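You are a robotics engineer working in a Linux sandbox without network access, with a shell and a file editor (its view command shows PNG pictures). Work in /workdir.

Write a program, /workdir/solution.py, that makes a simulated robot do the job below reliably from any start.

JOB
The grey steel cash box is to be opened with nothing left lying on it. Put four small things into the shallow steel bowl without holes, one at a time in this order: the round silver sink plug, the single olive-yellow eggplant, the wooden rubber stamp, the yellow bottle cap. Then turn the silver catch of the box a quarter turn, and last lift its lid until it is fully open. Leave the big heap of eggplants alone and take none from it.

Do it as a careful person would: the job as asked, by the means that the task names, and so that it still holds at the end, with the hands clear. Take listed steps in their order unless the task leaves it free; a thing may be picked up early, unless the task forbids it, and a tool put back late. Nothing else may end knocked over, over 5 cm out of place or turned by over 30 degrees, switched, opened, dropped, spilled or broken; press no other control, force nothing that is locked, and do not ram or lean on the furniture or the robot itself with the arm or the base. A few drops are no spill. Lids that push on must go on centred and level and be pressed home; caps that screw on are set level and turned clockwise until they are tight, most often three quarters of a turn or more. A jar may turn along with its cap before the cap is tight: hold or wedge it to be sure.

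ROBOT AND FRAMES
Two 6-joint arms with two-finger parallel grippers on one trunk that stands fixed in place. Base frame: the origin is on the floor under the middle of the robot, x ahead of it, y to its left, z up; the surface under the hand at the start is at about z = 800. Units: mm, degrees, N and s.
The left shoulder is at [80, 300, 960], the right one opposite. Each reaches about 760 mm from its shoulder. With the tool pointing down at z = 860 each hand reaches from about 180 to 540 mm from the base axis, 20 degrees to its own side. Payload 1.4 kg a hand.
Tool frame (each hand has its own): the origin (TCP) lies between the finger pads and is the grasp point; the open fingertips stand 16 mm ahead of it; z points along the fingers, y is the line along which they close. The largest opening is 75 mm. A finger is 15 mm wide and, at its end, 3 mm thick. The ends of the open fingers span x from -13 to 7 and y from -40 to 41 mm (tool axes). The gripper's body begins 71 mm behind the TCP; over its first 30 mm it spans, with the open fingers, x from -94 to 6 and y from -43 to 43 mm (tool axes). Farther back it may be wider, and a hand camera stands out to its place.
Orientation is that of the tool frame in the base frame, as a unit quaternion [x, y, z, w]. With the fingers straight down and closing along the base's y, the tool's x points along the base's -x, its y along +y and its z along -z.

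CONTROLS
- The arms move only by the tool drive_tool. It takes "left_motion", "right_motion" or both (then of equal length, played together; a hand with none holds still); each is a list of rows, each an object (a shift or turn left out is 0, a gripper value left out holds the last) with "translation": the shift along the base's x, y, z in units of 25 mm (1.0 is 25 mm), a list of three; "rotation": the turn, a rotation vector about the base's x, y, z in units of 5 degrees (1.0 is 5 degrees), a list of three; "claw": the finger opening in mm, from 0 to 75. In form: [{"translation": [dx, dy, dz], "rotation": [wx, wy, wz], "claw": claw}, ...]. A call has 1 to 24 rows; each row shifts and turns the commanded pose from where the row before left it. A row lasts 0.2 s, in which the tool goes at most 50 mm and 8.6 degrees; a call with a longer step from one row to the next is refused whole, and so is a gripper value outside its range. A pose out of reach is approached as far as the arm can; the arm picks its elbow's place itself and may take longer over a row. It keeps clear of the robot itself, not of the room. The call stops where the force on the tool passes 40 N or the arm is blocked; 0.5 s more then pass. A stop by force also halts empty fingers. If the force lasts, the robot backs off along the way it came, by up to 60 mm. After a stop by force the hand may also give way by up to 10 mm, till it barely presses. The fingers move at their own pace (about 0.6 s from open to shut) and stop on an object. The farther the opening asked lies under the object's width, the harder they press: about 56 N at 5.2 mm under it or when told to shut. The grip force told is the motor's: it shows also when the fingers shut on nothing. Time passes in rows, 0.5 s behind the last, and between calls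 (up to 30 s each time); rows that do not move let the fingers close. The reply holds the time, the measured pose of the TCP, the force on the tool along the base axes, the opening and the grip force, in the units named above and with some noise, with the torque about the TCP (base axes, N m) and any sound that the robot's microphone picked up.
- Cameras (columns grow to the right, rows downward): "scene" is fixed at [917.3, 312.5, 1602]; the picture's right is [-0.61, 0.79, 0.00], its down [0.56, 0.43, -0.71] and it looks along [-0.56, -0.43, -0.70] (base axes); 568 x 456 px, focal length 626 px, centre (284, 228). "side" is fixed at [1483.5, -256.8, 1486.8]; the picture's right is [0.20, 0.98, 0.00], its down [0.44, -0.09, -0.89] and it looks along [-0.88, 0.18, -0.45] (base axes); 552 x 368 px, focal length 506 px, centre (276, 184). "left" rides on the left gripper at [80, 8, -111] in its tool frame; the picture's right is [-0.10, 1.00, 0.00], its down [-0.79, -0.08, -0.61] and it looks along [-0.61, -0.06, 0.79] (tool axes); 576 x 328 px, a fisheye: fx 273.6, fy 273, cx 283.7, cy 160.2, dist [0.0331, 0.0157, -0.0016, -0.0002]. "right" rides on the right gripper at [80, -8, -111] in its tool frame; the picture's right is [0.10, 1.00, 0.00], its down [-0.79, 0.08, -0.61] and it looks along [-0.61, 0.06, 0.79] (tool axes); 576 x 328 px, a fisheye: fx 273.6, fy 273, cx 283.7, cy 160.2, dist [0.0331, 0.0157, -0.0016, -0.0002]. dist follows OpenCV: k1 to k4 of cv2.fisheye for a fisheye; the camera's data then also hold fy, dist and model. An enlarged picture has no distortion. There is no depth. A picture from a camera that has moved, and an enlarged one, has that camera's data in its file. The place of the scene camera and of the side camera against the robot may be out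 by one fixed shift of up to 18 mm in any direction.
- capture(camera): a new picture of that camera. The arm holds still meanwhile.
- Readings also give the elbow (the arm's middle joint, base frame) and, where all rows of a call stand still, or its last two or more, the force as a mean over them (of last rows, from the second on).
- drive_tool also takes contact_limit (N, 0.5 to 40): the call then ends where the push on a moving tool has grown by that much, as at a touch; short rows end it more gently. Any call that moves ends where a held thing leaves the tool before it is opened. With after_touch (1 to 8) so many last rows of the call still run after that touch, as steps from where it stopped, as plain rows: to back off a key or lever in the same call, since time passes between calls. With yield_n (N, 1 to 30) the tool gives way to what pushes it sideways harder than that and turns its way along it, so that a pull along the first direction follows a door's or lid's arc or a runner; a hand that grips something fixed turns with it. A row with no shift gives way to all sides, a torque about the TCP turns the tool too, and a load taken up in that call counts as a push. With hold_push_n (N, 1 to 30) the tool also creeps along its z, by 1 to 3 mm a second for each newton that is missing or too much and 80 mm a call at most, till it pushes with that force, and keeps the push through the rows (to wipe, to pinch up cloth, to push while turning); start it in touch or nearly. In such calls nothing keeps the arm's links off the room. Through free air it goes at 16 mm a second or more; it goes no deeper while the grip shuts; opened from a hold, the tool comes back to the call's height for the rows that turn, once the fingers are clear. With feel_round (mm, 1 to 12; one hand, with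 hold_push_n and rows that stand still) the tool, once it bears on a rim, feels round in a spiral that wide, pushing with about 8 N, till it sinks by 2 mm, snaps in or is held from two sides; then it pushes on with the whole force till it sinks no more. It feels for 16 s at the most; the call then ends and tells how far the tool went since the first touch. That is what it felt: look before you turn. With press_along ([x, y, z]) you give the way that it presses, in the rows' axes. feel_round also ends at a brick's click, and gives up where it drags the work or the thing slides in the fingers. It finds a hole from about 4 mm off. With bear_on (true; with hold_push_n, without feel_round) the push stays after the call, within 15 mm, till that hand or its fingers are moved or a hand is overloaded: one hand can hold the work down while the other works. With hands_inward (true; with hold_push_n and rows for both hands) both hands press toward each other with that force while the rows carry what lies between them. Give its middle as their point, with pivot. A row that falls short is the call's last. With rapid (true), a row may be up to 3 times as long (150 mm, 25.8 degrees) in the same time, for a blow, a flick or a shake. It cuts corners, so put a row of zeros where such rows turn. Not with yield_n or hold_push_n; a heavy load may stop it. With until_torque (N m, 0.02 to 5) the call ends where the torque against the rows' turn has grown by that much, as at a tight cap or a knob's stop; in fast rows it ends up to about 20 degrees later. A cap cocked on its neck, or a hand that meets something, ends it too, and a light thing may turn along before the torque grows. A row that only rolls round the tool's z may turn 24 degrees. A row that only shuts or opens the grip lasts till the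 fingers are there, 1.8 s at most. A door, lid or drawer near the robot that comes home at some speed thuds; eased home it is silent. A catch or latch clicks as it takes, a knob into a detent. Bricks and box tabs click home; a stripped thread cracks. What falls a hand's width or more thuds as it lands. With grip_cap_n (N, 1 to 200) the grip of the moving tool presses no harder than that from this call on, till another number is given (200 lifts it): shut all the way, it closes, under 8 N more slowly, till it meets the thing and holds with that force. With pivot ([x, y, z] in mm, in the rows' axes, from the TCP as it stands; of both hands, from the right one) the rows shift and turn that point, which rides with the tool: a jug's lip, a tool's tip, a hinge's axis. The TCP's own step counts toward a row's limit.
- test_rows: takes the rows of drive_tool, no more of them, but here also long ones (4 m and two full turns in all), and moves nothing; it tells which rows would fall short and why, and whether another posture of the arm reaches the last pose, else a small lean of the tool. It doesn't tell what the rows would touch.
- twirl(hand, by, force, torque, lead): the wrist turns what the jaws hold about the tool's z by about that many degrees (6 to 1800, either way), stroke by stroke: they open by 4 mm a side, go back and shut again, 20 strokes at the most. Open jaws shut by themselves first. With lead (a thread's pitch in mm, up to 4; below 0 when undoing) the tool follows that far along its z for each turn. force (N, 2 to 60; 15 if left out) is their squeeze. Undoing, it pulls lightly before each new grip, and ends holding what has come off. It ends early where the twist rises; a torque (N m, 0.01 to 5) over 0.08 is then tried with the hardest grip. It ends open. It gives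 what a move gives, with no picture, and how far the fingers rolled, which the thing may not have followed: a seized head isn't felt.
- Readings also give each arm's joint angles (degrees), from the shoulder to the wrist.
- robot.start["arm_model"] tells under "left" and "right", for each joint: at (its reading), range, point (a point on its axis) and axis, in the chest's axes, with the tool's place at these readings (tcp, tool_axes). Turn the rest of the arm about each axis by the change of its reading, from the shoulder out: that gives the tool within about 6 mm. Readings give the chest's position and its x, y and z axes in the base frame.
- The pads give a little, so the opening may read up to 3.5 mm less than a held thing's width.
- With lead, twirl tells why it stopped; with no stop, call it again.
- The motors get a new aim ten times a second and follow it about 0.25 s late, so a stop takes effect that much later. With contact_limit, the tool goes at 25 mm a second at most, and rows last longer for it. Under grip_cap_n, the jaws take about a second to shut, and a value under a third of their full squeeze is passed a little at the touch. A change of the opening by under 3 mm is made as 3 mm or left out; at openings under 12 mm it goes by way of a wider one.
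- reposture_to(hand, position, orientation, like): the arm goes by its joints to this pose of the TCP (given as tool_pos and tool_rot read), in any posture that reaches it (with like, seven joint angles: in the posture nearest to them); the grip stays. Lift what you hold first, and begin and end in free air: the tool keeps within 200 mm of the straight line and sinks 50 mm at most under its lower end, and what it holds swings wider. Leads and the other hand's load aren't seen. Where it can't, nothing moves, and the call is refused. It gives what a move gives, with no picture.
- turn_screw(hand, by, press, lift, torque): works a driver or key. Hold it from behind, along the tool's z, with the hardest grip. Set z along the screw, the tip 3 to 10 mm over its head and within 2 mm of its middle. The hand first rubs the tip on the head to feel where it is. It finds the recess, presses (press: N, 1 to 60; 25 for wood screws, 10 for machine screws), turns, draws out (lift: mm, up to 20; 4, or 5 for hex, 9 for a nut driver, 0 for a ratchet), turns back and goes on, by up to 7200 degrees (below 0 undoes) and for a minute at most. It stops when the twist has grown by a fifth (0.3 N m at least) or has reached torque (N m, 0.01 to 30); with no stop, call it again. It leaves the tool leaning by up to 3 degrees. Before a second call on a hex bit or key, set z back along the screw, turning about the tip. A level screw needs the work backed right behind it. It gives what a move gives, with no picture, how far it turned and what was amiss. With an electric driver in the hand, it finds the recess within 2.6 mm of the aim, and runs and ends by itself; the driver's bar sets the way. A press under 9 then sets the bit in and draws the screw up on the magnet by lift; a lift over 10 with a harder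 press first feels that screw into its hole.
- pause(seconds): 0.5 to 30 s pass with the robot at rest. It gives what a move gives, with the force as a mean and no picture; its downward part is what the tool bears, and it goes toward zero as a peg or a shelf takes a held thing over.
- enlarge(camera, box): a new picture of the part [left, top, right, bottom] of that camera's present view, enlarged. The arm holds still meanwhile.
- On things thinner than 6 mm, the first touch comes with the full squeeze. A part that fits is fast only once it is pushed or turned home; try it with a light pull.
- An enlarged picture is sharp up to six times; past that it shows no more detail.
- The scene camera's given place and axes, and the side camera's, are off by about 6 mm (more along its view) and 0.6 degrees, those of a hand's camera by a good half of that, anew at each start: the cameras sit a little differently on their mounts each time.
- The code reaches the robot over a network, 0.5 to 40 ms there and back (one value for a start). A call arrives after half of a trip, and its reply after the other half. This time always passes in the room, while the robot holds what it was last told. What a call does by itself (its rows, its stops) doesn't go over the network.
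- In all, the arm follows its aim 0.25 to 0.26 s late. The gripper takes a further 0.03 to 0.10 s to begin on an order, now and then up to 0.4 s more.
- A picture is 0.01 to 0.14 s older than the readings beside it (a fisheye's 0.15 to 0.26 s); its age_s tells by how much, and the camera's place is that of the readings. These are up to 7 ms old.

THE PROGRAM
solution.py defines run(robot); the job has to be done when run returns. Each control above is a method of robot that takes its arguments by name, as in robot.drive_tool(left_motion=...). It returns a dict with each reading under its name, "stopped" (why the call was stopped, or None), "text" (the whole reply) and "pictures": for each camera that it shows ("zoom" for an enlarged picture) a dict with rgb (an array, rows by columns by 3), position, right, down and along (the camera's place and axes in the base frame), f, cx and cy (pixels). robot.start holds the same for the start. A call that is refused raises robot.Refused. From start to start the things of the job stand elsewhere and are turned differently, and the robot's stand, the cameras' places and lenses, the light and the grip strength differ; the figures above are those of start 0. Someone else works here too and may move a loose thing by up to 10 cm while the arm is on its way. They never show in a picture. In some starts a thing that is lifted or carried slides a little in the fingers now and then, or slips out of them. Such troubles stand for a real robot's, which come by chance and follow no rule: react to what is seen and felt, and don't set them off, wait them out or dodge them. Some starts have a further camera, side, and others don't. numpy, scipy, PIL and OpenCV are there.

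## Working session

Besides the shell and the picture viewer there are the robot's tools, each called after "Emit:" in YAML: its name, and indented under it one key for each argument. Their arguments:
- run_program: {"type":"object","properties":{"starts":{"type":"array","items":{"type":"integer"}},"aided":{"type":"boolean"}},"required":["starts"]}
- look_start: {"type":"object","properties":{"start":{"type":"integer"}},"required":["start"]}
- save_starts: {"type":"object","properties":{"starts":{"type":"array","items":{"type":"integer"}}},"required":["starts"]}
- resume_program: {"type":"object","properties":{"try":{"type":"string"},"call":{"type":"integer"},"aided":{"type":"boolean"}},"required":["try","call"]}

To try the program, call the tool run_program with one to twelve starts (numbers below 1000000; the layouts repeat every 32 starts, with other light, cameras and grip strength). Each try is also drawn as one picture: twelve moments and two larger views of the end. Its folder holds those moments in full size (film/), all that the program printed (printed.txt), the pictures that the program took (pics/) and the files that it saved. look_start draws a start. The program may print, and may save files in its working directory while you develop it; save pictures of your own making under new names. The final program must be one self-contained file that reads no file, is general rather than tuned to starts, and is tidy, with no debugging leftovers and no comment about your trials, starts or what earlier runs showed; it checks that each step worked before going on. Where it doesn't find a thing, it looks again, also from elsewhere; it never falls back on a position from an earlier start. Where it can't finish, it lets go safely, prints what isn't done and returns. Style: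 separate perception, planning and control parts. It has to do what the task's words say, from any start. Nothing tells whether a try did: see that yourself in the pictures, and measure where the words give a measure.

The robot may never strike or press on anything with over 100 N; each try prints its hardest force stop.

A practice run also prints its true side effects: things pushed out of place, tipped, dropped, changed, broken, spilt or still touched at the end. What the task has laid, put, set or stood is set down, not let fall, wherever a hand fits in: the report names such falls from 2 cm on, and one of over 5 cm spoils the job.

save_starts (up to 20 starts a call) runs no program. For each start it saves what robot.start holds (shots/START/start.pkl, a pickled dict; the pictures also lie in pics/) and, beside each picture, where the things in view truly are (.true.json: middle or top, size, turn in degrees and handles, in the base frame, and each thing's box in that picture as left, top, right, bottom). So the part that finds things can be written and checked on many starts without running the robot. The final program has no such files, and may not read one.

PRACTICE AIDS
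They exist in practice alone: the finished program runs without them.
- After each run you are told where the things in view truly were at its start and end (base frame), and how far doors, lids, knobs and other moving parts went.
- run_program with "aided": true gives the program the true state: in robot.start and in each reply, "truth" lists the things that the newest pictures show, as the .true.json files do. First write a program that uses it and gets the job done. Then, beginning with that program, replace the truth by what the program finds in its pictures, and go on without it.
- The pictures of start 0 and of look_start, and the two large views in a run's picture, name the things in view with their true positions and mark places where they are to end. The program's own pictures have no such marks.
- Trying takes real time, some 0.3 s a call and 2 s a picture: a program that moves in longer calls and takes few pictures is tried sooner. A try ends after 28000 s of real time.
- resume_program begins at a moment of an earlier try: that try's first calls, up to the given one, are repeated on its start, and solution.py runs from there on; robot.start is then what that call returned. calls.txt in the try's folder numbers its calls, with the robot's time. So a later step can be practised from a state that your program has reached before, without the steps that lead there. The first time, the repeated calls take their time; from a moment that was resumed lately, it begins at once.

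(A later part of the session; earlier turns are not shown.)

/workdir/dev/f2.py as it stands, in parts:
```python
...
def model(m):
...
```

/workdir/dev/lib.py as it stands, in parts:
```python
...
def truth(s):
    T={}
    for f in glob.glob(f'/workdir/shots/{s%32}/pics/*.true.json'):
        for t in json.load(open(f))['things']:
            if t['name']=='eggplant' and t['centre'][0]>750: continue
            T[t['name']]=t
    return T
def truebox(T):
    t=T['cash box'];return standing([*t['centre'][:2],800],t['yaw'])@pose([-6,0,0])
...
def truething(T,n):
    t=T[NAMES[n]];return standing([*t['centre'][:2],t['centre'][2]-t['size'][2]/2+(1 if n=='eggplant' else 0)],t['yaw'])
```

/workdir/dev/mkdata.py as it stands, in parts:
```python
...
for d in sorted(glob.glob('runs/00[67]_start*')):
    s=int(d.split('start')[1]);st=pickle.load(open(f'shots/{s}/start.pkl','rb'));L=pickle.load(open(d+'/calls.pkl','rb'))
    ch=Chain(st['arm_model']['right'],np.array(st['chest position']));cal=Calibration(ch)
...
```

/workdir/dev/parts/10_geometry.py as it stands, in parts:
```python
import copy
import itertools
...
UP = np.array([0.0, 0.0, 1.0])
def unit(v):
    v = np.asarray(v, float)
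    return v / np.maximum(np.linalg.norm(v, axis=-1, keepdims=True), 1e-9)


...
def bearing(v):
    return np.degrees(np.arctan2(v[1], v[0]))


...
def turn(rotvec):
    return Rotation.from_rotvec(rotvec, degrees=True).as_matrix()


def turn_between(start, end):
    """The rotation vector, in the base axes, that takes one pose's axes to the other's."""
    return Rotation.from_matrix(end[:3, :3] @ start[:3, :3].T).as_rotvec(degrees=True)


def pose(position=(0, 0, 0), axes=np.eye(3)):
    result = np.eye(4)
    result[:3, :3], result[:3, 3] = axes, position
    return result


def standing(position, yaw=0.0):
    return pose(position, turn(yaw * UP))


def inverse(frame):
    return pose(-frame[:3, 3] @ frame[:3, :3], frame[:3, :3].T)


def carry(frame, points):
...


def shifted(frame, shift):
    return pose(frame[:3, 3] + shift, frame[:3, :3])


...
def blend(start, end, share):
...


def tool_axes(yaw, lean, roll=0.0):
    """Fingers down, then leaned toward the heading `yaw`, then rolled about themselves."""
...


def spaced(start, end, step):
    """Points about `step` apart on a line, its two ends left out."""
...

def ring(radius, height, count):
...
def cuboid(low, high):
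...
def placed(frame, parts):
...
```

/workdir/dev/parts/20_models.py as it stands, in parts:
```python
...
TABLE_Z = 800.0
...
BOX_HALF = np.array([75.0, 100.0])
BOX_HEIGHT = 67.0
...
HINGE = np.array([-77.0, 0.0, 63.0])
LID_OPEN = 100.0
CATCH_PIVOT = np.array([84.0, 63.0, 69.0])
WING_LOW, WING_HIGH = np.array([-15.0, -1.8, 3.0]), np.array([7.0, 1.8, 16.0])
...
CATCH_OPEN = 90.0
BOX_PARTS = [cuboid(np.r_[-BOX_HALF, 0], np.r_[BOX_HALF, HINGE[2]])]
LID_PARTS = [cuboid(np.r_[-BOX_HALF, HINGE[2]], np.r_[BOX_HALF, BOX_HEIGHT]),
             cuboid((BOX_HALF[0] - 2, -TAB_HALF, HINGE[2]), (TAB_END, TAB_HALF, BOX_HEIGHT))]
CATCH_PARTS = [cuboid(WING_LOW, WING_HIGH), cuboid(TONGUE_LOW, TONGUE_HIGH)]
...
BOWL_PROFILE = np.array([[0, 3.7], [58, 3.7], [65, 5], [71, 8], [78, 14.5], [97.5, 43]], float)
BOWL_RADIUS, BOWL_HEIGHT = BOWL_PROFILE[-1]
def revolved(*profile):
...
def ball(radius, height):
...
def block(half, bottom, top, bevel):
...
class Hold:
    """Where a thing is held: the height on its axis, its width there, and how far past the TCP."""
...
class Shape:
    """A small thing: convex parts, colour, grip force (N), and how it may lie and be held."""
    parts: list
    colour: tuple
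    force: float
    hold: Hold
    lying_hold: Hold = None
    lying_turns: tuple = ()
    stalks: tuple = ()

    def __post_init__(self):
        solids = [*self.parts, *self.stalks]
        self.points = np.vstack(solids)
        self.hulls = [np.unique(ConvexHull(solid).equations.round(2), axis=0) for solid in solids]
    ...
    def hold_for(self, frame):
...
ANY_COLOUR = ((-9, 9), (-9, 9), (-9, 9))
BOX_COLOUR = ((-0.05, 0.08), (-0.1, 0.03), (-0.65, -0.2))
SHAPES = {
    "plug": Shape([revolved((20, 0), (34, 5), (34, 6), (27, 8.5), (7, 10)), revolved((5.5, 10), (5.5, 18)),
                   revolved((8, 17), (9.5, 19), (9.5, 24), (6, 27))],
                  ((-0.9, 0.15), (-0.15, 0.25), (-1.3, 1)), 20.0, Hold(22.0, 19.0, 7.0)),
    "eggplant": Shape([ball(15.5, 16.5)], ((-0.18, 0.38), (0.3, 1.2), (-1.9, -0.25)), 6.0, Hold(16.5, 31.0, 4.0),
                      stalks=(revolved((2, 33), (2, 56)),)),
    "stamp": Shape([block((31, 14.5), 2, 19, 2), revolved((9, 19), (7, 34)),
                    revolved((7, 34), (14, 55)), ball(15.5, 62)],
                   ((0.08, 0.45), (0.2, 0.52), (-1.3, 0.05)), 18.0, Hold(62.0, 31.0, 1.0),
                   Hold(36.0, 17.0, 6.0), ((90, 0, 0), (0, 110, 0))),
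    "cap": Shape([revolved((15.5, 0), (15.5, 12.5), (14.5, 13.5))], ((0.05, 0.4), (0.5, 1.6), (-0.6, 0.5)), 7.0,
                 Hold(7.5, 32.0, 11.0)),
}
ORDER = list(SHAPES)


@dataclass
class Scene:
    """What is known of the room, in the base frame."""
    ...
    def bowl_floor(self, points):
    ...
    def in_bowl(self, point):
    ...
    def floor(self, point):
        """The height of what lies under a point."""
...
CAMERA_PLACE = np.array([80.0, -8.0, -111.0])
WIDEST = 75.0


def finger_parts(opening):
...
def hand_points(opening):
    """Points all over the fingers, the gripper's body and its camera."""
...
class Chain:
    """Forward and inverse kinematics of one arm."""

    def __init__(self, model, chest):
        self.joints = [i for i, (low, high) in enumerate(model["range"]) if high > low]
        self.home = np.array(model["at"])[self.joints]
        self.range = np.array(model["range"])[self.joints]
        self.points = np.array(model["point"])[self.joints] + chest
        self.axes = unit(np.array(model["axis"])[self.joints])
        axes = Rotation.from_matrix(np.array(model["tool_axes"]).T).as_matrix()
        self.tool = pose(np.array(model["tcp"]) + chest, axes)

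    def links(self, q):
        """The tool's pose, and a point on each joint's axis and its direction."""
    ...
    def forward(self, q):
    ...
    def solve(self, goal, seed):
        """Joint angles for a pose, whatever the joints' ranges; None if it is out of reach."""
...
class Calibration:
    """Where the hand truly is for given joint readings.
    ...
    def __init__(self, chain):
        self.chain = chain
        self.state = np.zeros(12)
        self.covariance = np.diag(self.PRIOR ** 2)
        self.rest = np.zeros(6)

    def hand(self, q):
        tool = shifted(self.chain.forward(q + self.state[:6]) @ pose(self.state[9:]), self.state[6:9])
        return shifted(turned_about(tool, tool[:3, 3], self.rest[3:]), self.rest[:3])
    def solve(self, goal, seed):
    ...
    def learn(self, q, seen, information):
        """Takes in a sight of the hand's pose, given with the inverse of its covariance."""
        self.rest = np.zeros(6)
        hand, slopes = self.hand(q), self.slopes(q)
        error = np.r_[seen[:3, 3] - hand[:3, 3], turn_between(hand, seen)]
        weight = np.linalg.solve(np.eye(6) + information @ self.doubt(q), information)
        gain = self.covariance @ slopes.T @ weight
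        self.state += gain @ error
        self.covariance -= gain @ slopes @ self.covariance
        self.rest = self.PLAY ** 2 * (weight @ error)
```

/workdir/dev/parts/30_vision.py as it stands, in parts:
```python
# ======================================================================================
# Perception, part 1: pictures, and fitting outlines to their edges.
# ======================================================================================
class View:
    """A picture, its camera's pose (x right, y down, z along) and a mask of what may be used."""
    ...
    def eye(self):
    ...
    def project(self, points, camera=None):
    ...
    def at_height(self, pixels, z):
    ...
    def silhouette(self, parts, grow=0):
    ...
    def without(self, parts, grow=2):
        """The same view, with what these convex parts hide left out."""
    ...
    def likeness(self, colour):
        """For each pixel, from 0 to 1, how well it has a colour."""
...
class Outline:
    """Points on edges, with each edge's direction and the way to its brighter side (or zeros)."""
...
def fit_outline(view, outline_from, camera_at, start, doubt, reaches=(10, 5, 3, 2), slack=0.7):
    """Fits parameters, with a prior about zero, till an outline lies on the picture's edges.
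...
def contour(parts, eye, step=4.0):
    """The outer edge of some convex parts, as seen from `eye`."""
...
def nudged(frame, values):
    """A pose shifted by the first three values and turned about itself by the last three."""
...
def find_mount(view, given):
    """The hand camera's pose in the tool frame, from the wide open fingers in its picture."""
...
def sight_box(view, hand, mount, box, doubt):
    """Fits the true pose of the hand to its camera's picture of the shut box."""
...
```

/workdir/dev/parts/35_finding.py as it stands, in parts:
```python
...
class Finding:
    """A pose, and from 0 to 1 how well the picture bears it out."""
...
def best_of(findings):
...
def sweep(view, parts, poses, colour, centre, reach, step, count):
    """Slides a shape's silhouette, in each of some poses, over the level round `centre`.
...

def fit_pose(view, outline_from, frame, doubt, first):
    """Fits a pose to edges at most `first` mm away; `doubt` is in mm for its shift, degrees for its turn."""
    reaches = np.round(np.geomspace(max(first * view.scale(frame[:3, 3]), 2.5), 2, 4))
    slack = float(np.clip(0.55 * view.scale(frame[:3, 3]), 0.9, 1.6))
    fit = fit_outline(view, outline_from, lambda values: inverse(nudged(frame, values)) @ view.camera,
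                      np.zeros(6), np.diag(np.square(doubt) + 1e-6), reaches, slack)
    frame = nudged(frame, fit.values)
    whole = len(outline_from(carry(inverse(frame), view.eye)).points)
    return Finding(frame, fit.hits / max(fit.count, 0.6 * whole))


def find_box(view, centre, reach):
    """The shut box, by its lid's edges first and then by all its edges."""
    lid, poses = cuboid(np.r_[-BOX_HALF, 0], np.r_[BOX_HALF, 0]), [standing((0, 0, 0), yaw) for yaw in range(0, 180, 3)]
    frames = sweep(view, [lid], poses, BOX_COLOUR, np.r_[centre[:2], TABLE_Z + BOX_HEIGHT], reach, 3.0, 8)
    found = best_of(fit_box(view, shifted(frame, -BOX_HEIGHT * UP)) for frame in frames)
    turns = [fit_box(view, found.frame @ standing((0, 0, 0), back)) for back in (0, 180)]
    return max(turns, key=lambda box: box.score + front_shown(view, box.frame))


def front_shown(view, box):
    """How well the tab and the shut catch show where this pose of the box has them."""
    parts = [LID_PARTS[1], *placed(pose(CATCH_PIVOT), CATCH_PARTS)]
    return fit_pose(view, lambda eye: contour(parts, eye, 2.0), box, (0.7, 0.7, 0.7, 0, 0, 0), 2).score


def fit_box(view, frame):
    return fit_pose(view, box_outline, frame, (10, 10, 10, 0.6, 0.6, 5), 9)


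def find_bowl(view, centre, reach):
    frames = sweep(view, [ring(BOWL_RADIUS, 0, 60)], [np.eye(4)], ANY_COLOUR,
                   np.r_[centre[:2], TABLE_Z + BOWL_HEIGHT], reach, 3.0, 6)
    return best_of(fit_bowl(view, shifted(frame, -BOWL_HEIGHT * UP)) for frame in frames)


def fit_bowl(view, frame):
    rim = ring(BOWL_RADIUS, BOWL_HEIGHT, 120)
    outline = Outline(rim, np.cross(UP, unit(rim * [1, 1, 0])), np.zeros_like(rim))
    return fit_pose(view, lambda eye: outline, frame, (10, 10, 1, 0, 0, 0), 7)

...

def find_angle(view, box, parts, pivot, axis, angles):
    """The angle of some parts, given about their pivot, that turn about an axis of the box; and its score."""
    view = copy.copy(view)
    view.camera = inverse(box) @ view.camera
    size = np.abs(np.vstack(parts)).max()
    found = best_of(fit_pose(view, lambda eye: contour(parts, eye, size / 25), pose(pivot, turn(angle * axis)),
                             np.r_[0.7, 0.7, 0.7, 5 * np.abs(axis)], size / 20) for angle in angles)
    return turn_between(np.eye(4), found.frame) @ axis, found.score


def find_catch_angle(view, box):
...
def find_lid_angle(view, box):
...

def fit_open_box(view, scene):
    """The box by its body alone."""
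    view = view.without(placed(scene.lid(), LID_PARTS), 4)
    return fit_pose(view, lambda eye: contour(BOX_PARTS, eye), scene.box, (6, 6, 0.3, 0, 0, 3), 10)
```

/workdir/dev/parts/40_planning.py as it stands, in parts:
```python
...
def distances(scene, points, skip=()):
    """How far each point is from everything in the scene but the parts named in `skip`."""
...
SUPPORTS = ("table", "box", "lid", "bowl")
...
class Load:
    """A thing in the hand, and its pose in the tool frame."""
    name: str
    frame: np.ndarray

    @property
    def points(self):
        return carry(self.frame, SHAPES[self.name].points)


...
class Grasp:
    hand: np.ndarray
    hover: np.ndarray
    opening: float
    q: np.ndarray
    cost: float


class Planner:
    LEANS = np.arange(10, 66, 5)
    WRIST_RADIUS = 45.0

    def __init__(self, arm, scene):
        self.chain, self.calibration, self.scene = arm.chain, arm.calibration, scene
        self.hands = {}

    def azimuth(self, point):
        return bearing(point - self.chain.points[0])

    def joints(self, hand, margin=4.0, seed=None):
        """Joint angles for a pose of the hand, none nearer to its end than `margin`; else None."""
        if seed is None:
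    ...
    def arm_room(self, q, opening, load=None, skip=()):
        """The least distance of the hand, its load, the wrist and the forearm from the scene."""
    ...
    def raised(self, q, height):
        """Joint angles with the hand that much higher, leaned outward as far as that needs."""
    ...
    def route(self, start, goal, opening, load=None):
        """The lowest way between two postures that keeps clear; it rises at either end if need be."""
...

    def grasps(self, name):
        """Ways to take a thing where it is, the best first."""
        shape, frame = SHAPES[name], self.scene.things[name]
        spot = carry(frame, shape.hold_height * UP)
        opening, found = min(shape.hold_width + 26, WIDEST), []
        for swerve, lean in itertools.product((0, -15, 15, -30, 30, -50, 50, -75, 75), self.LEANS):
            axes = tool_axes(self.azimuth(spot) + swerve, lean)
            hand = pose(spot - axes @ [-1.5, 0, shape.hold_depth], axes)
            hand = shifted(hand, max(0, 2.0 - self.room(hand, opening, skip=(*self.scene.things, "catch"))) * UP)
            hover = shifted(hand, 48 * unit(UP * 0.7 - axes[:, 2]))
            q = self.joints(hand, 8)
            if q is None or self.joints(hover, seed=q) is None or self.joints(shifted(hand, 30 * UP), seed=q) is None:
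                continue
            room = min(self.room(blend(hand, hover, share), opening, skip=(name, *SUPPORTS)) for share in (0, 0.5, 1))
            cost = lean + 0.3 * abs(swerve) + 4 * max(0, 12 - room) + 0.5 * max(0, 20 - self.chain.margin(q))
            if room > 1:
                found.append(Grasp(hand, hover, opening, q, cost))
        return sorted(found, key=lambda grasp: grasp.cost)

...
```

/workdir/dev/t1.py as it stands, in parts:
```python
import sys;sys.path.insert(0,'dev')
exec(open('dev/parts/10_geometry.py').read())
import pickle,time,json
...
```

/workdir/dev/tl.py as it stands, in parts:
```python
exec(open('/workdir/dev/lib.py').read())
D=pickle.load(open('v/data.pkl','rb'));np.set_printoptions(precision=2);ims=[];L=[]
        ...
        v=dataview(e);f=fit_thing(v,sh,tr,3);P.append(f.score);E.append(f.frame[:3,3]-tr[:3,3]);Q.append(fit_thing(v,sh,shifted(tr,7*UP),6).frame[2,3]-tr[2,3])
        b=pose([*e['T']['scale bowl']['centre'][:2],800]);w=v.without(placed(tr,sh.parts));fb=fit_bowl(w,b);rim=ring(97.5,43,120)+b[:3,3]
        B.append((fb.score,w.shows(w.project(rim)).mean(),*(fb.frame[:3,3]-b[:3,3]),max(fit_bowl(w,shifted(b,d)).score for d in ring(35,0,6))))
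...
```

View /workdir/v/a.png

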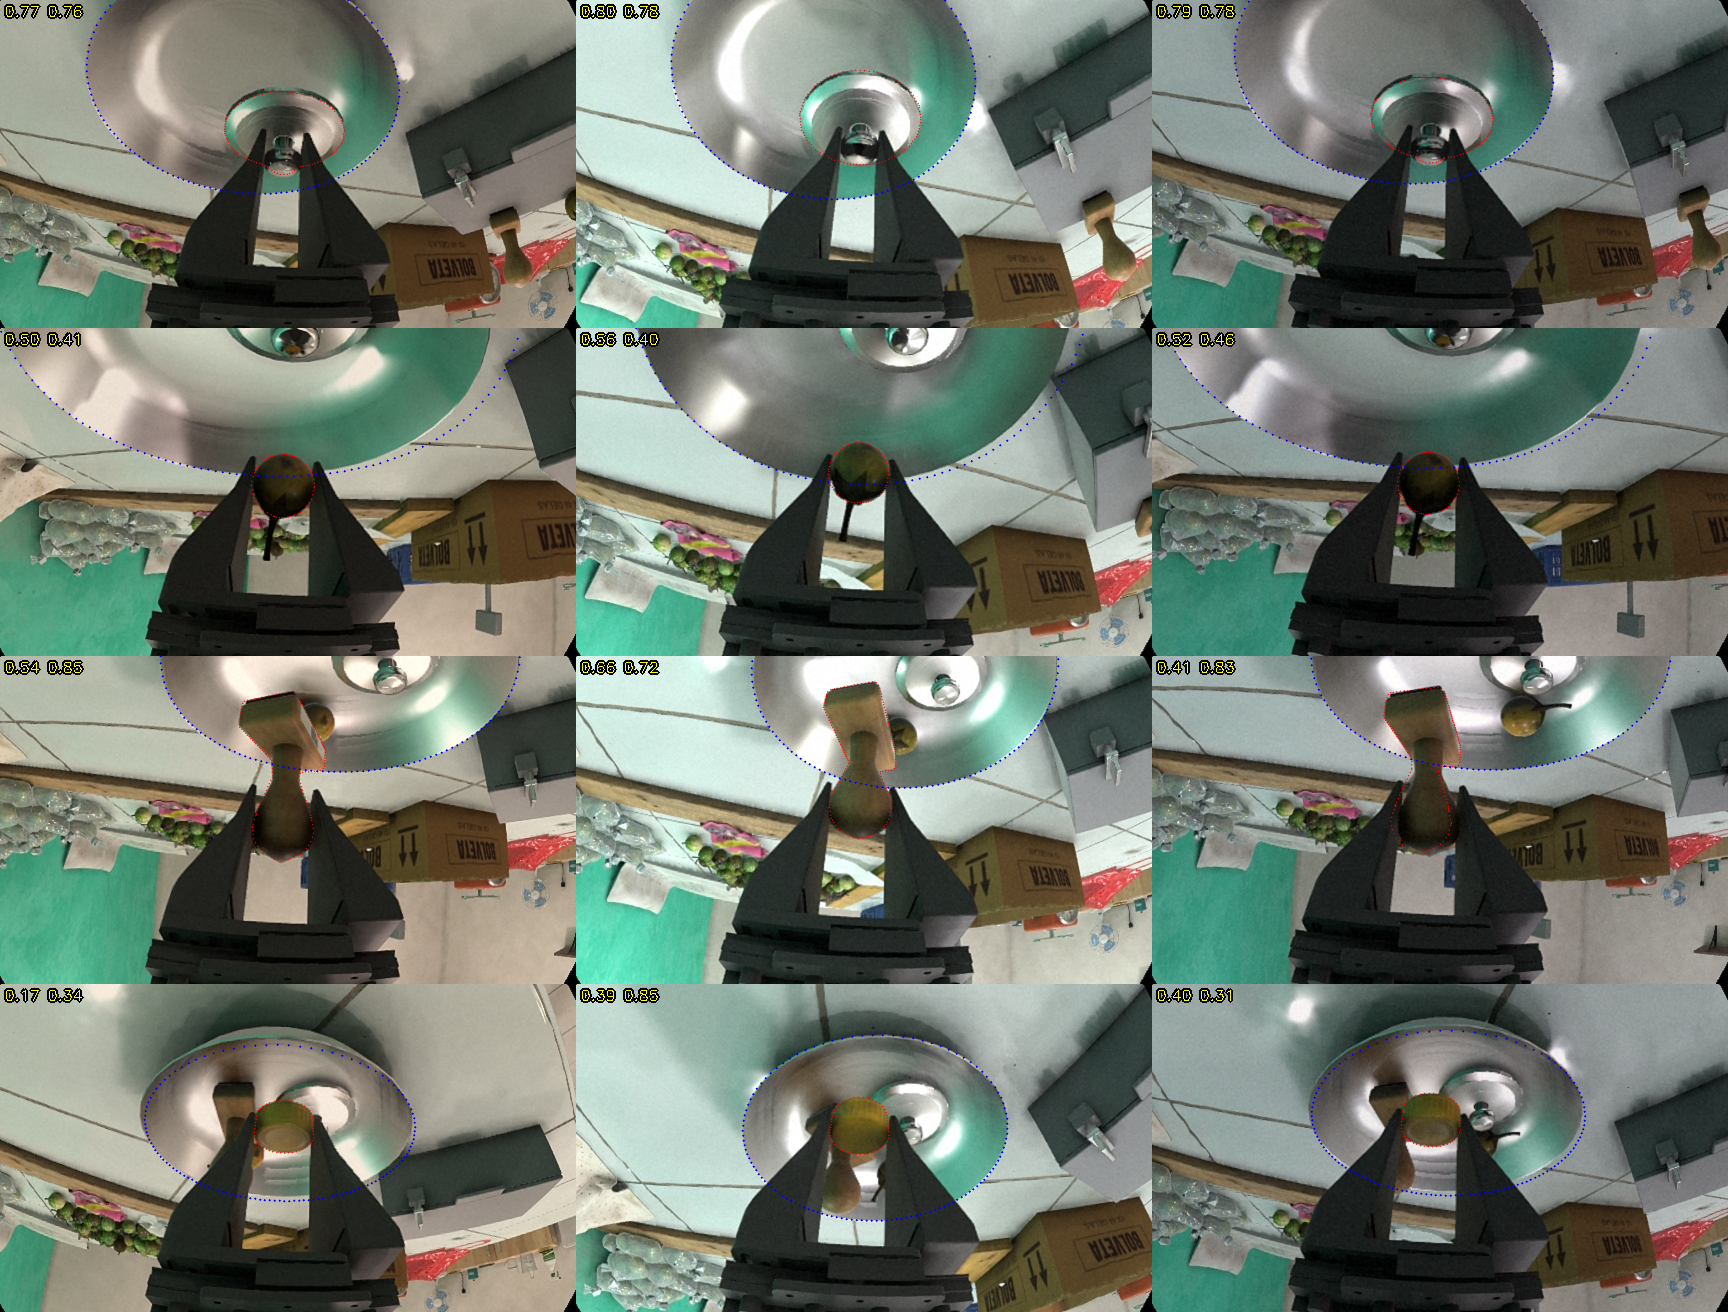

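```bash
cd /workdir; python - <<'E'
p='dev/parts/20_models.py';s=open(p).read()
s=s.replace('''    """A small thing: convex parts, colour, grip force (N), and how it may lie and be held."""
    parts: list
    colour: tuple
    force: float
''','''    """A small thing: convex parts, colour, least score to count as seen, grip force (N), holds."""
    parts: list
    colour: tuple
    sure: float
    force: float
''')
a=s.index("SHAPES = {");b=s.index("ORDER = list")
s=s[:a]+'''SHAPES = {
    "plug": Shape(
        parts=[revolved((20, 0), (34, 5), (34, 6), (27, 8.5), (7, 10)), revolved((5.5, 10), (5.5, 18)),
               revolved((8, 17), (9.5, 19), (9.5, 24), (6, 27))],
        colour=((-0.9, 0.15), (-0.15, 0.25), (-1.3, 1)), sure=0.55, force=20.0, hold=Hold(22.0, 19.0, 7.0)),
    "eggplant": Shape(
        parts=[ball(15.5, 16.5)], stalks=(revolved((2, 33), (2, 56)),),
        colour=((-0.18, 0.38), (0.3, 1.2), (-1.9, -0.25)), sure=0.36, force=6.0, hold=Hold(16.5, 31.0, 4.0)),
    "stamp": Shape(
        parts=[block((31, 14.5), 2, 19, 2), revolved((9, 19), (7, 34)), revolved((7, 34), (14, 55)), ball(15.5, 62)],
        colour=((0.08, 0.45), (0.2, 0.52), (-1.3, 0.05)), sure=0.42, force=18.0, hold=Hold(62.0, 31.0, 1.0),
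        lying_hold=Hold(36.0, 19.0, 6.0), lying_turns=((90, 0, 0), (0, 110, 0))),
    "cap": Shape(
        parts=[revolved((15.5, 0), (15.5, 12.5), (14.5, 13.5))],
        colour=((0.05, 0.4), (0.5, 1.6), (-0.6, 0.5)), sure=0.36, force=7.0, hold=Hold(7.5, 31.0, 11.0)),
}
'''+s[b:]
s=s.replace('''    """Forward and inverse kinematics of one arm."""

''','''    """Forward and inverse kinematics of one arm."""

    ELBOW, LEAST_BEND = 2, 34.0     # With a straighter elbow the soft arm swings to and fro.

''')
s=s.replace('''        self.points = np.array(model["point"])''','''        self.range[self.ELBOW, 0] = self.LEAST_BEND
        self.points = np.array(model["point"])''')
s=s.replace('''        self.chain = chain
        self.state = np.zeros(12)
''','''        self.chain = chain
        self.forget()

    def forget(self):
        self.sights = 0
        self.state = np.zeros(12)
''')
s=s.replace('''        self.rest = self.PLAY ** 2 * (weight @ error)''','''        self.rest = self.PLAY ** 2 * (weight @ error)
        self.sights += 1''')
s=s.replace('''WIDEST = 75.0
''','''KNUCKLES = np.vstack([spaced((7, -60, -57), (7, 60, -57), 10), spaced((7, -55, -100), (7, 55, -100), 10)])
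FINGERTIP = 15.5
WIDEST = 75.0
''')
open(p,'w').write(s)

p='dev/parts/35_finding.py';s=open(p).read()
a=s.index("def fit_pose");b=s.index("def find_angle")
s=s[:a]+'''def fit_pose(view, outline_from, frame, doubt, first):
    """Fits a pose to edges at most `first` mm away; `doubt` is in mm for its shift, degrees for its turn."""
    scale = view.scale(frame[:3, 3])
    fit = fit_outline(view, outline_from, lambda values: inverse(nudged(frame, values)) @ view.camera,
                      np.zeros(6), np.diag(np.square(doubt) + 1e-6),
                      np.round(np.geomspace(max(first * scale, 2.5), 2, 4)), np.clip(0.55 * scale, 0.9, 1.6))
    frame = nudged(frame, fit.values)
    whole = len(outline_from(carry(inverse(frame), view.eye)).points)
    return Finding(frame, fit.hits / max(fit.count, 0.6 * whole))


def fit_near(view, outline_from, frame, doubt, first):
    """The best fit from starting places all over the doubt."""
    shifts = itertools.product(*[(0, -1.2 * spread, 1.2 * spread) if spread > first / 2 else (0,) for spread in doubt[:3]])
    return best_of(fit_pose(view, outline_from, shifted(frame, shift), doubt, first) for shift in shifts)


def fit_box(view, frame, doubt=(8, 8, 0, 0, 0, 4)):
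    return fit_pose(view, box_outline, frame, doubt, 9)


def find_box(view, centre, reach):
    """The shut box as the camera has it, which may be a little off the table and off level."""
    def fitted(frame):
        return fit_box(view, frame, (10, 10, 10, 0.6, 0.6, 5))

    def front_shown(frame):
        parts = [LID_PARTS[1], *placed(pose(CATCH_PIVOT), CATCH_PARTS)]
        return fit_pose(view, lambda eye: contour(parts, eye, 2.0), frame, (0.7, 0.7, 0.7, 0, 0, 0), 2).score

    lid, poses = cuboid(np.r_[-BOX_HALF, 0], np.r_[BOX_HALF, 0]), [standing((0, 0, 0), yaw) for yaw in range(0, 180, 3)]
    frames = sweep(view, [lid], poses, BOX_COLOUR, np.r_[centre[:2], TABLE_Z + BOX_HEIGHT], reach, 3.0, 8)
    found = best_of(fitted(shifted(frame, -BOX_HEIGHT * UP)) for frame in frames)
    ways = [fitted(found.frame @ standing((0, 0, 0), back)) for back in (0, 180)]
    return max(ways, key=lambda way: way.score + front_shown(way.frame))


def fit_open_box(view, scene):
    """The box by its body alone."""
    view = view.without(placed(scene.lid(), LID_PARTS), 4)
    return fit_near(view, lambda eye: contour(BOX_PARTS, eye), scene.box, (6, 6, 0, 0, 0, 3), 6)


def fit_bowl(view, place, doubt=(5, 5, 1, 0, 0, 0)):
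    rim = ring(BOWL_RADIUS, BOWL_HEIGHT, 120)
    outline = Outline(rim, np.cross(UP, unit(rim * [1, 1, 0])), np.zeros_like(rim))
    return fit_near(view, lambda eye: outline, pose(place), doubt, 6)


def find_bowl(view, centre, reach):
    frames = sweep(view, [ring(BOWL_RADIUS, 0, 60)], [np.eye(4)], ANY_COLOUR,
                   np.r_[centre[:2], TABLE_Z + BOWL_HEIGHT], reach, 3.0, 6)
    return best_of(fit_bowl(view, frame[:3, 3] - BOWL_HEIGHT * UP) for frame in frames)


def fit_thing(view, shape, frame, doubt=(4, 4, 0)):
    """Fits a small thing near a pose to the picture's edges; the score also counts its colour."""
    found = fit_near(view, lambda eye: contour(shape.parts, eye), frame, (*doubt, 0, 0, 8 * bool(shape.lying_turns)), 3.5)
    inside = view.silhouette(placed(found.frame, shape.parts)) & view.free
    return Finding(found.frame, found.score * view.likeness(shape.colour)[inside].sum() / max(inside.sum(), 1))


def find_thing(view, shape, scene, centre, reach):
    """A small thing on the box, in the bowl or on the table."""
    rests, findings = shape.rests(), []
    beside_box = view.without(placed(scene.box, BOX_PARTS + LID_PARTS))
    for part, z in ((view, TABLE_Z + BOX_HEIGHT), (beside_box, TABLE_Z)):
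        for rough in sweep(part, shape.parts, rests, shape.colour, np.r_[centre[:2], z], reach, 2.5, 5):
            spot = carry(rough, shape.points.mean(0))
            spot[2] = scene.floor(spot)
            if abs(spot[2] - z) < 25:
                findings += [fit_thing(part, shape, frame)
                             for frame in sweep(part, shape.parts, rests, shape.colour, spot, 18, 1.5, 2)]
    return best_of(findings)


'''+s[b:s.index("\n\ndef fit_open_box(view, scene):",b)]
s+='''

class Cameras:
    """Takes pictures: with a fixed camera, placed by the box that it sees, or with a hand's."""

    def __init__(self, robot):
        self.robot = robot
        self.name, self.correction = None, np.eye(4)
        self.mounts = {side: self.mount(side) for side in ("left", "right")}

    def mount(self, side):
        view = View(self.robot.start["pictures"][side])
        given = inverse(read_tool(self.robot.start, side)) @ view.camera
        found, share = find_mount(view, given)
        return found if share > 0.5 else given

    def choose(self, name):
        self.name, self.correction = name, np.eye(4)

    def level_by(self, box):
        """Corrects the fixed camera so that the box stands level on the table; gives its pose then."""
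        level = standing(np.r_[box[:2, 3], TABLE_Z], bearing(box[:3, 0]))
        self.correction = level @ inverse(box) @ self.correction
        return level

    def corrected(self, picture):
        view = View(picture)
        view.camera = self.correction @ view.camera
        return view

    def whole(self):
        return self.corrected(self.robot.capture(camera=self.name)["pictures"][self.name])

    def zoom(self, point, radius):
        whole = self.corrected(self.robot.start["pictures"][self.name])
        middle, half = np.clip(whole.project(point), 0, whole.size), radius * whole.scale(point)
        box = np.r_[np.maximum(middle - half, 0), np.minimum(middle + half, whole.size)]
        return self.corrected(self.robot.enlarge(camera=self.name, box=box.astype(int).tolist())["pictures"]["zoom"])

    def from_hand(self, side, hand, opening):
        view = View(self.robot.capture(camera=side)["pictures"][side])
        view.camera = hand @ self.mounts[side]
        return view.without(placed(hand, [*finger_parts(opening), KNUCKLES]), 4)
'''
open(p,'w').write(s)
p='dev/parts/10_geometry.py';s=open(p).read()
s+='''

def read_tool(reply, side):
    return pose(reply[side + "_tool_pos"], Rotation.from_quat(reply[side + "_tool_rot"]).as_matrix())


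class Trouble(Exception):
    """A step did not go as planned."""
'''
open(p,'w').write(s)

p='dev/parts/40_planning.py';s=open(p).read()
s=s[:s.index("    def grasps(self, name):")]
s=s.replace('''    def __init__(self, arm, scene):
        self.chain, self.calibration, self.scene = arm.chain, arm.calibration, scene
''','''    def __init__(self, calibration, scene):
        self.chain, self.calibration, self.scene = calibration.chain, calibration, scene
''')
s=s.replace('''    opening: float
    q: np.ndarray
    cost: float
''','''    opening: float
    cost: float
''')
s=s.replace('''    WRIST_RADIUS = 45.0
''','''    WRIST_RADIUS = 45.0
    # Where each thing is wished in the bowl: outward from the shoulder, and to the left.
    SPOTS = {"plug": (-8, 28), "eggplant": (42, 8), "stamp": (12, -32), "cap": (-38, -18)}
''')
s+='''    def lookouts(self, point, off_axis, distance):
        """Poses, on one side after the other, from which the camera sees a point that far off the fingers' axis."""
        seen = CAMERA_PLACE + distance * turn([0, -off_axis, 0]) @ UP
        for swerve in (0, 20, -20, 40, -40):
            for lean in self.LEANS[1:]:
                axes = tool_axes(self.azimuth(point) + swerve, lean)
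                hand = pose(point - axes @ seen, axes)
                q = self.joints(hand)
                if q is not None and self.arm_room(q, WIDEST) > 25:
                    yield hand
                    break

    def grasp(self, name):
        """The best way to take a thing where it is that also lets it be set in the bowl."""
        frame = self.scene.things[name]
        hold = SHAPES[name].hold_for(frame)
        spot, opening, found = carry(frame, hold.height * UP), min(hold.width + 26, WIDEST), []
        for swerve, lean in itertools.product((0, -15, 15, -30, 30, -50, 50, -75, 75), self.LEANS):
            for axes in self.closings(tool_axes(self.azimuth(spot) + swerve, lean), frame):
                hand = pose(spot - axes @ [-1.5, 0, hold.depth], axes)
                lift = max(0, 2.0 - self.room(hand, opening, skip=(*self.scene.things, "catch")))
                hand = shifted(hand, lift * UP)
                hover = shifted(hand, 48 * unit(UP * 0.7 - axes[:, 2]))
                q = self.joints(hand, 6)
                if q is None or lift > 9 or any(self.joints(near, 2, q) is None for near in (hover, shifted(hand, 28 * UP))):
                    continue
                ways = [blend(hand, hover, share) for share in (0, 0.5, 1)]
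                room = min(self.room(way, opening, skip=(name, *SUPPORTS)) for way in ways)
                if room > 1 and min(self.room(way, opening, skip=(name,)) for way in ways) > 0:
                    cost = lean + 0.3 * abs(swerve) + 4 * max(0, 12 - room) + 1.2 * max(0, 16 - self.chain.margin(q))
                    found.append(Grasp(hand, hover, opening, cost + 2 * max(0, lift - 4)))
        for grasp in sorted(found, key=lambda grasp: grasp.cost)[:15]:
            if self.placing(Load(name, inverse(grasp.hand) @ frame), grasp.hand) is not None:
                return grasp
        raise Trouble(f"the hand has no way to take the {name}")

    @staticmethod
    def closings(axes, frame):
        """The tool's axes as they are for an upright thing, else rolled to close across the thing."""
        if frame[2, 2] > 0.7:
            return [axes]
        across = unit(np.cross(axes[:, 2], frame[:3, 2]))
        return [np.stack([np.cross(y, axes[:, 2]), y, axes[:, 2]], 1) for y in (across, -across)]

    def placing(self, load, hand):
        """The pose of the hand that sets its load in the bowl as it hangs at `hand`; or None."""
        azimuth, opening, options = self.azimuth(self.scene.bowl), load.width + 20, []
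        wish = self.scene.bowl + turn(azimuth * UP) @ np.r_[self.SPOTS[load.name], 0]
        steps = np.arange(-54, 55, 6)
        spots = self.scene.bowl + np.array([(x, y, 0) for x in steps for y in steps if np.hypot(x, y) < 56])
        for swerve in (0, -20, 20, -40, 40, -65, 65):
            axes = turn((azimuth + swerve - bearing(hand[:3, 2])) * UP) @ hand[:3, :3]
            hanging = load.points @ axes.T
            for spot in spots:
                place = spot - hanging.mean(0)
                place[2] += (self.scene.bowl_floor(hanging + place) - (hanging + place)[:, 2]).max()
                crowding = max(0, 9 - distances(self.scene, (hanging + place)[::2], skip=(load.name, *SUPPORTS)).min())
                perched = (hanging + place)[:, 2].min() - TABLE_Z - BOWL_PROFILE[0, 1]
                cost = 0.3 * np.linalg.norm(spot - wish) + 0.1 * abs(swerve) + 3 * crowding + 2.5 * perched
                options.append((cost, pose(place, axes)))
        best = (np.inf, None)
        behind_tips = self.hand_points(opening)[self.hand_points(opening)[:, 2] < -25]
        for cost, goal in sorted(options, key=lambda option: option[0])[:400]:
            if cost >= best[0]:
                break
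            while distances(self.scene, carry(goal, load.points), skip=(load.name, *SUPPORTS)).min() < -1:
                goal = shifted(goal, 2 * UP)
            q = self.joints(goal, 5)
            if q is None or self.joints(shifted(goal, 45 * UP), 2, q) is None:
                continue
            room = min(self.room(goal, opening, skip=(load.name, "table", "bowl")),
                       distances(self.scene, carry(goal, behind_tips), skip=(load.name,)).min())
            if room > 0:
                best = min(best, (cost + 3 * max(0, 10 - room), goal), key=lambda option: option[0])
        return best[1]

    def press(self):
        """The pose in which the fingertips bear on the lid, in the corner farthest from the catch."""
        spot = carry(self.scene.box, [-48, -66, BOX_HEIGHT])
        for lean in self.LEANS[2:]:
            axes = tool_axes(self.azimuth(spot), lean)
            hand = pose(spot - FINGERTIP * axes[:, 2], axes)
            if all(self.joints(shifted(hand, height * UP)) is not None for height in (0, 50)):
                return hand
        raise Trouble("the second hand does not reach the box")

    def on_wing(self, angle, flip, lean, lift=0.0):
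        """The hand with its fingertips on the two faces of the catch's wing."""
        catch = self.scene.catch(angle)
        z = tool_axes(self.azimuth(catch[:3, 3]), lean)[:, 2]
        x = flip * unit(np.cross(catch[:3, 1], z))
        axes = np.stack([x, np.cross(z, x), z], 1)
        hand = pose(carry(catch, (WING_LOW + WING_HIGH) / 2) - axes @ [-3, 0, 10], axes)
        lowest = carry(hand, self.hand_points(6))[:, 2].min()
        return shifted(hand, (catch[2, 3] + WING_LOW[2] + 2.5 - lowest + lift) * UP)

    def catch_stroke(self):
        """The angles through which one grip turns the catch, at most a little past its stop; and the hand's poses."""
        first, options = self.scene.catch_angle, []
        for flip, lean in itertools.product((1, -1), (0, 4, 8, 12, 16, 20, 25, 30)):
            def reached(angle):
                return all(self.joints(self.on_wing(angle, flip, lean, lift), margin) is not None
                           for lift, margin in ((0, 5), (25, 2)))

            angles = list(itertools.takewhile(reached, np.linspace(first, CATCH_OPEN + 6, int((CATCH_OPEN - first) / 5) + 2)))
            if len(angles) > 1:
                options.append((angles[-1] - 0.4 * lean, angles, flip, lean))
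        if not options:
            raise Trouble("the hand does not reach the catch")
        _, angles, flip, lean = max(options, key=lambda option: option[0])
        return angles, [self.on_wing(angle, flip, lean) for angle in angles]

    def under_tab(self, angle, radius, gap, dip, side):
        """The open hand on edge, its lower fingertip `gap` under the lid at `radius` from the hinge."""
        axes = tool_axes(bearing(-self.scene.box[:3, 0]), 90 - dip, 90 * side)
        tip = carry(self.scene.lid(angle), HINGE + [radius, 0, -gap])
        return pose(tip - axes @ [-3, -np.sign(axes[2, 1]) * WIDEST / 2, FINGERTIP], axes)

    def lid_stroke(self):
        """Poses that bring a finger before the tab and under it, and those that then swing the lid open."""
        first, best = self.scene.lid_angle, (0.0, None)
        angles = np.linspace(first, LID_OPEN + 1, int((LID_OPEN - first) / 10) + 2)
        for side, dip in itertools.product((1, -1), (20, 28)):
            def hand(angle, radius, gap):
                return self.under_tab(angle, radius, gap, np.interp(angle, (60, 100), (dip, dip - 5)), side)

            radii = np.interp(angles, (35, 80), (158, 146))
            approach = [hand(first, radius, 12) for radius in (205, 185, radii[0])]
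            swing = [hand(angle, radius, 0) for angle, radius in zip(angles, radii)]
            postures = [self.joints(way, 0) for way in approach + swing]
            if all(q is not None for q in postures):
                room = min(min(self.chain.margin(q), self.arm_room(q, WIDEST, skip=("lid", "box", "catch")), 15)
                           for q in postures)
                best = max(best, (room - 0.1 * (dip - 20), (approach, swing)), key=lambda option: option[0])
        if best[1] is None:
            raise Trouble("the hand has no way to the lid's tab")
        return best[1]
'''
s=s.replace('''    """A thing in the hand, and its pose in the tool frame."""
    name: str
    frame: np.ndarray
''','''    """A thing in the hand, its pose in the tool frame, and the fingers' opening on it."""
    name: str
    frame: np.ndarray
    width: float = 32.0
''')
open(p,'w').write(s)
E
cat > dev/parts/50_control.py <<'E'


# ======================================================================================
# Control, part 1: one arm, driven through joint angles to poses of its true hand.
# ======================================================================================

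class Arm:
    ROWS_A_CALL = 24
    STILL = [{}] * 3
    # How far each joint trails its command, and the least step that is worth asking of it.
    FRICTION = np.array([0.22, 0.55, 0.5, 0.42, 0.28, 0.3])
    LEAST_STEP = np.array([0.1, 0.15, 0.2, 0.2, 0.2, 0.5])

    def __init__(self, robot, side, scene):
        self.robot, self.side = robot, side
        self.chain = Chain(robot.start["arm_model"][side], np.array(robot.start["chest position"]))
        self.calibration = Calibration(self.chain)
        self.plan = Planner(self.calibration, scene)
        self.read(robot.start)
        self.aim = self.q.copy()
        self.drag, self.sag = np.zeros(6), np.zeros(6)
        self.load = None
        self.parking = None

    def read(self, reply):
        self.reply = reply
        self.width = reply[self.side + "_width"]
        rounded = np.array(reply[self.side + "_joint angles"])[self.chain.joints]
        exact = self.chain.solve(read_tool(reply, self.side), rounded)
        self.q = exact if exact is not None and np.abs(exact - rounded).max() < 1 else rounded

    @property
    def hand(self):
        return self.calibration.hand(self.q)

    def drive(self, rows, **options):
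        self.read(self.robot.drive_tool(**{self.side + "_motion": rows}, **options))

    def rows_along(self, path, speed):
        """Rows of at most `speed` mm that take the command along joint angles, easing in and out."""
        poses = [self.chain.forward(q) for q in path]
        lengths = [max(np.linalg.norm(b[:3, 3] - a[:3, 3]), 5 * np.linalg.norm(turn_between(a, b)), 1e-3)
                   for a, b in zip(poses, poses[1:])]
        along = np.r_[0, np.cumsum(lengths)]
        count = int(along[-1] / speed) + (3 if along[-1] > speed else 1)
        pace = np.minimum(np.minimum(np.arange(1, count + 1), np.arange(count, 0, -1)), 3)
        marks = np.r_[0, np.cumsum(pace)] / pace.sum() * along[-1]
        stops = np.array([np.interp(marks, along, joint) for joint in np.array(path).T]).T
        poses = [self.chain.forward(q) for q in stops]
        return stops[1:], [{"translation": ((b[:3, 3] - a[:3, 3]) / 25).tolist(),
                            "rotation": (turn_between(a, b) / 5).tolist()} for a, b in zip(poses, poses[1:])]

    def command(self, aims, speed):
        stops, rows = self.rows_along(aims, speed)
        rows += self.STILL
        for first in range(0, len(rows), self.ROWS_A_CALL):
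            self.drive(rows[first:first + self.ROWS_A_CALL])
            if self.reply["stopped"] or "out of reach" in self.reply["text"]:
                self.start_afresh()
                raise Trouble(f"the {self.side} arm stopped short: {self.reply['stopped'] or 'out of reach'}")
        self.aim = stops[-1]

    def start_afresh(self):
        """Takes the command to be where the arm is, after the robot has moved it by itself."""
        self.aim, self.drag = self.q + self.sag, np.zeros(6)

    def follow(self, path, speed, touching=False):
        """Moves through joint angles, leading each joint by its friction and its sag."""
        aims, drag, last = [self.aim], self.drag, self.q
        for goal in path:
            for q in np.linspace(last, goal, int(np.abs(goal - last).max() / 3) + 2)[1:]:
                drag = np.clip(drag + (q - last) / 0.08, -1, 1)
                aims.append(np.clip(q + self.sag + self.FRICTION * drag, *(self.chain.range + [0.2, -0.2]).T))
                last = q
        self.command(aims, speed)
        self.drag = drag
        if not touching:
            self.sag = np.clip(self.aim - self.q - self.FRICTION * drag, -3, 3)

    def slide(self, *goals, speed=12.0, touching=False):
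        """Moves in straight lines through poses."""
        path = [self.q]
        for start, goal in zip((self.hand, *goals), goals):
            count = int(max(np.linalg.norm(goal[:3, 3] - start[:3, 3]) / 12, np.linalg.norm(turn_between(start, goal)) / 5)) + 1
            for share in np.arange(1, count + 1) / count:
                path.append(self.calibration.solve(blend(start, goal, share), path[-1]))
                if path[-1] is None or self.chain.margin(path[-1]) < -4:
                    raise Trouble(f"a pose is out of the {self.side} arm's reach")
        self.follow(path[1:], speed, touching)

    def settle(self, goal):
        """Goes slowly to a pose in free air and works off what the soft joints leave."""
        self.slide(goal, speed=6)
        weight, damping = np.array([1, 1, 1.3, 1.2, 1.2, 1.2]), np.diag(np.array([1, 2, 1.5, 0.5, 0.5, 0.3]) ** 2)
        for _ in range(3):
            error = np.r_[goal[:3, 3] - self.hand[:3, 3], turn_between(self.hand, goal)]
            if np.linalg.norm(error[:3]) < 1.5:
                break
            jacobian, used, before = self.chain.jacobian(self.q)[1] * weight[:, None], np.ones(6, bool), self.q
            for _ in range(3):
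                slopes = jacobian * used
                step = np.linalg.solve(slopes.T @ slopes + damping, slopes.T @ (error * weight))
                used = np.abs(step) > self.LEAST_STEP
            lead = used * (step + 0.6 * self.FRICTION * (np.sign(step) - self.drag))
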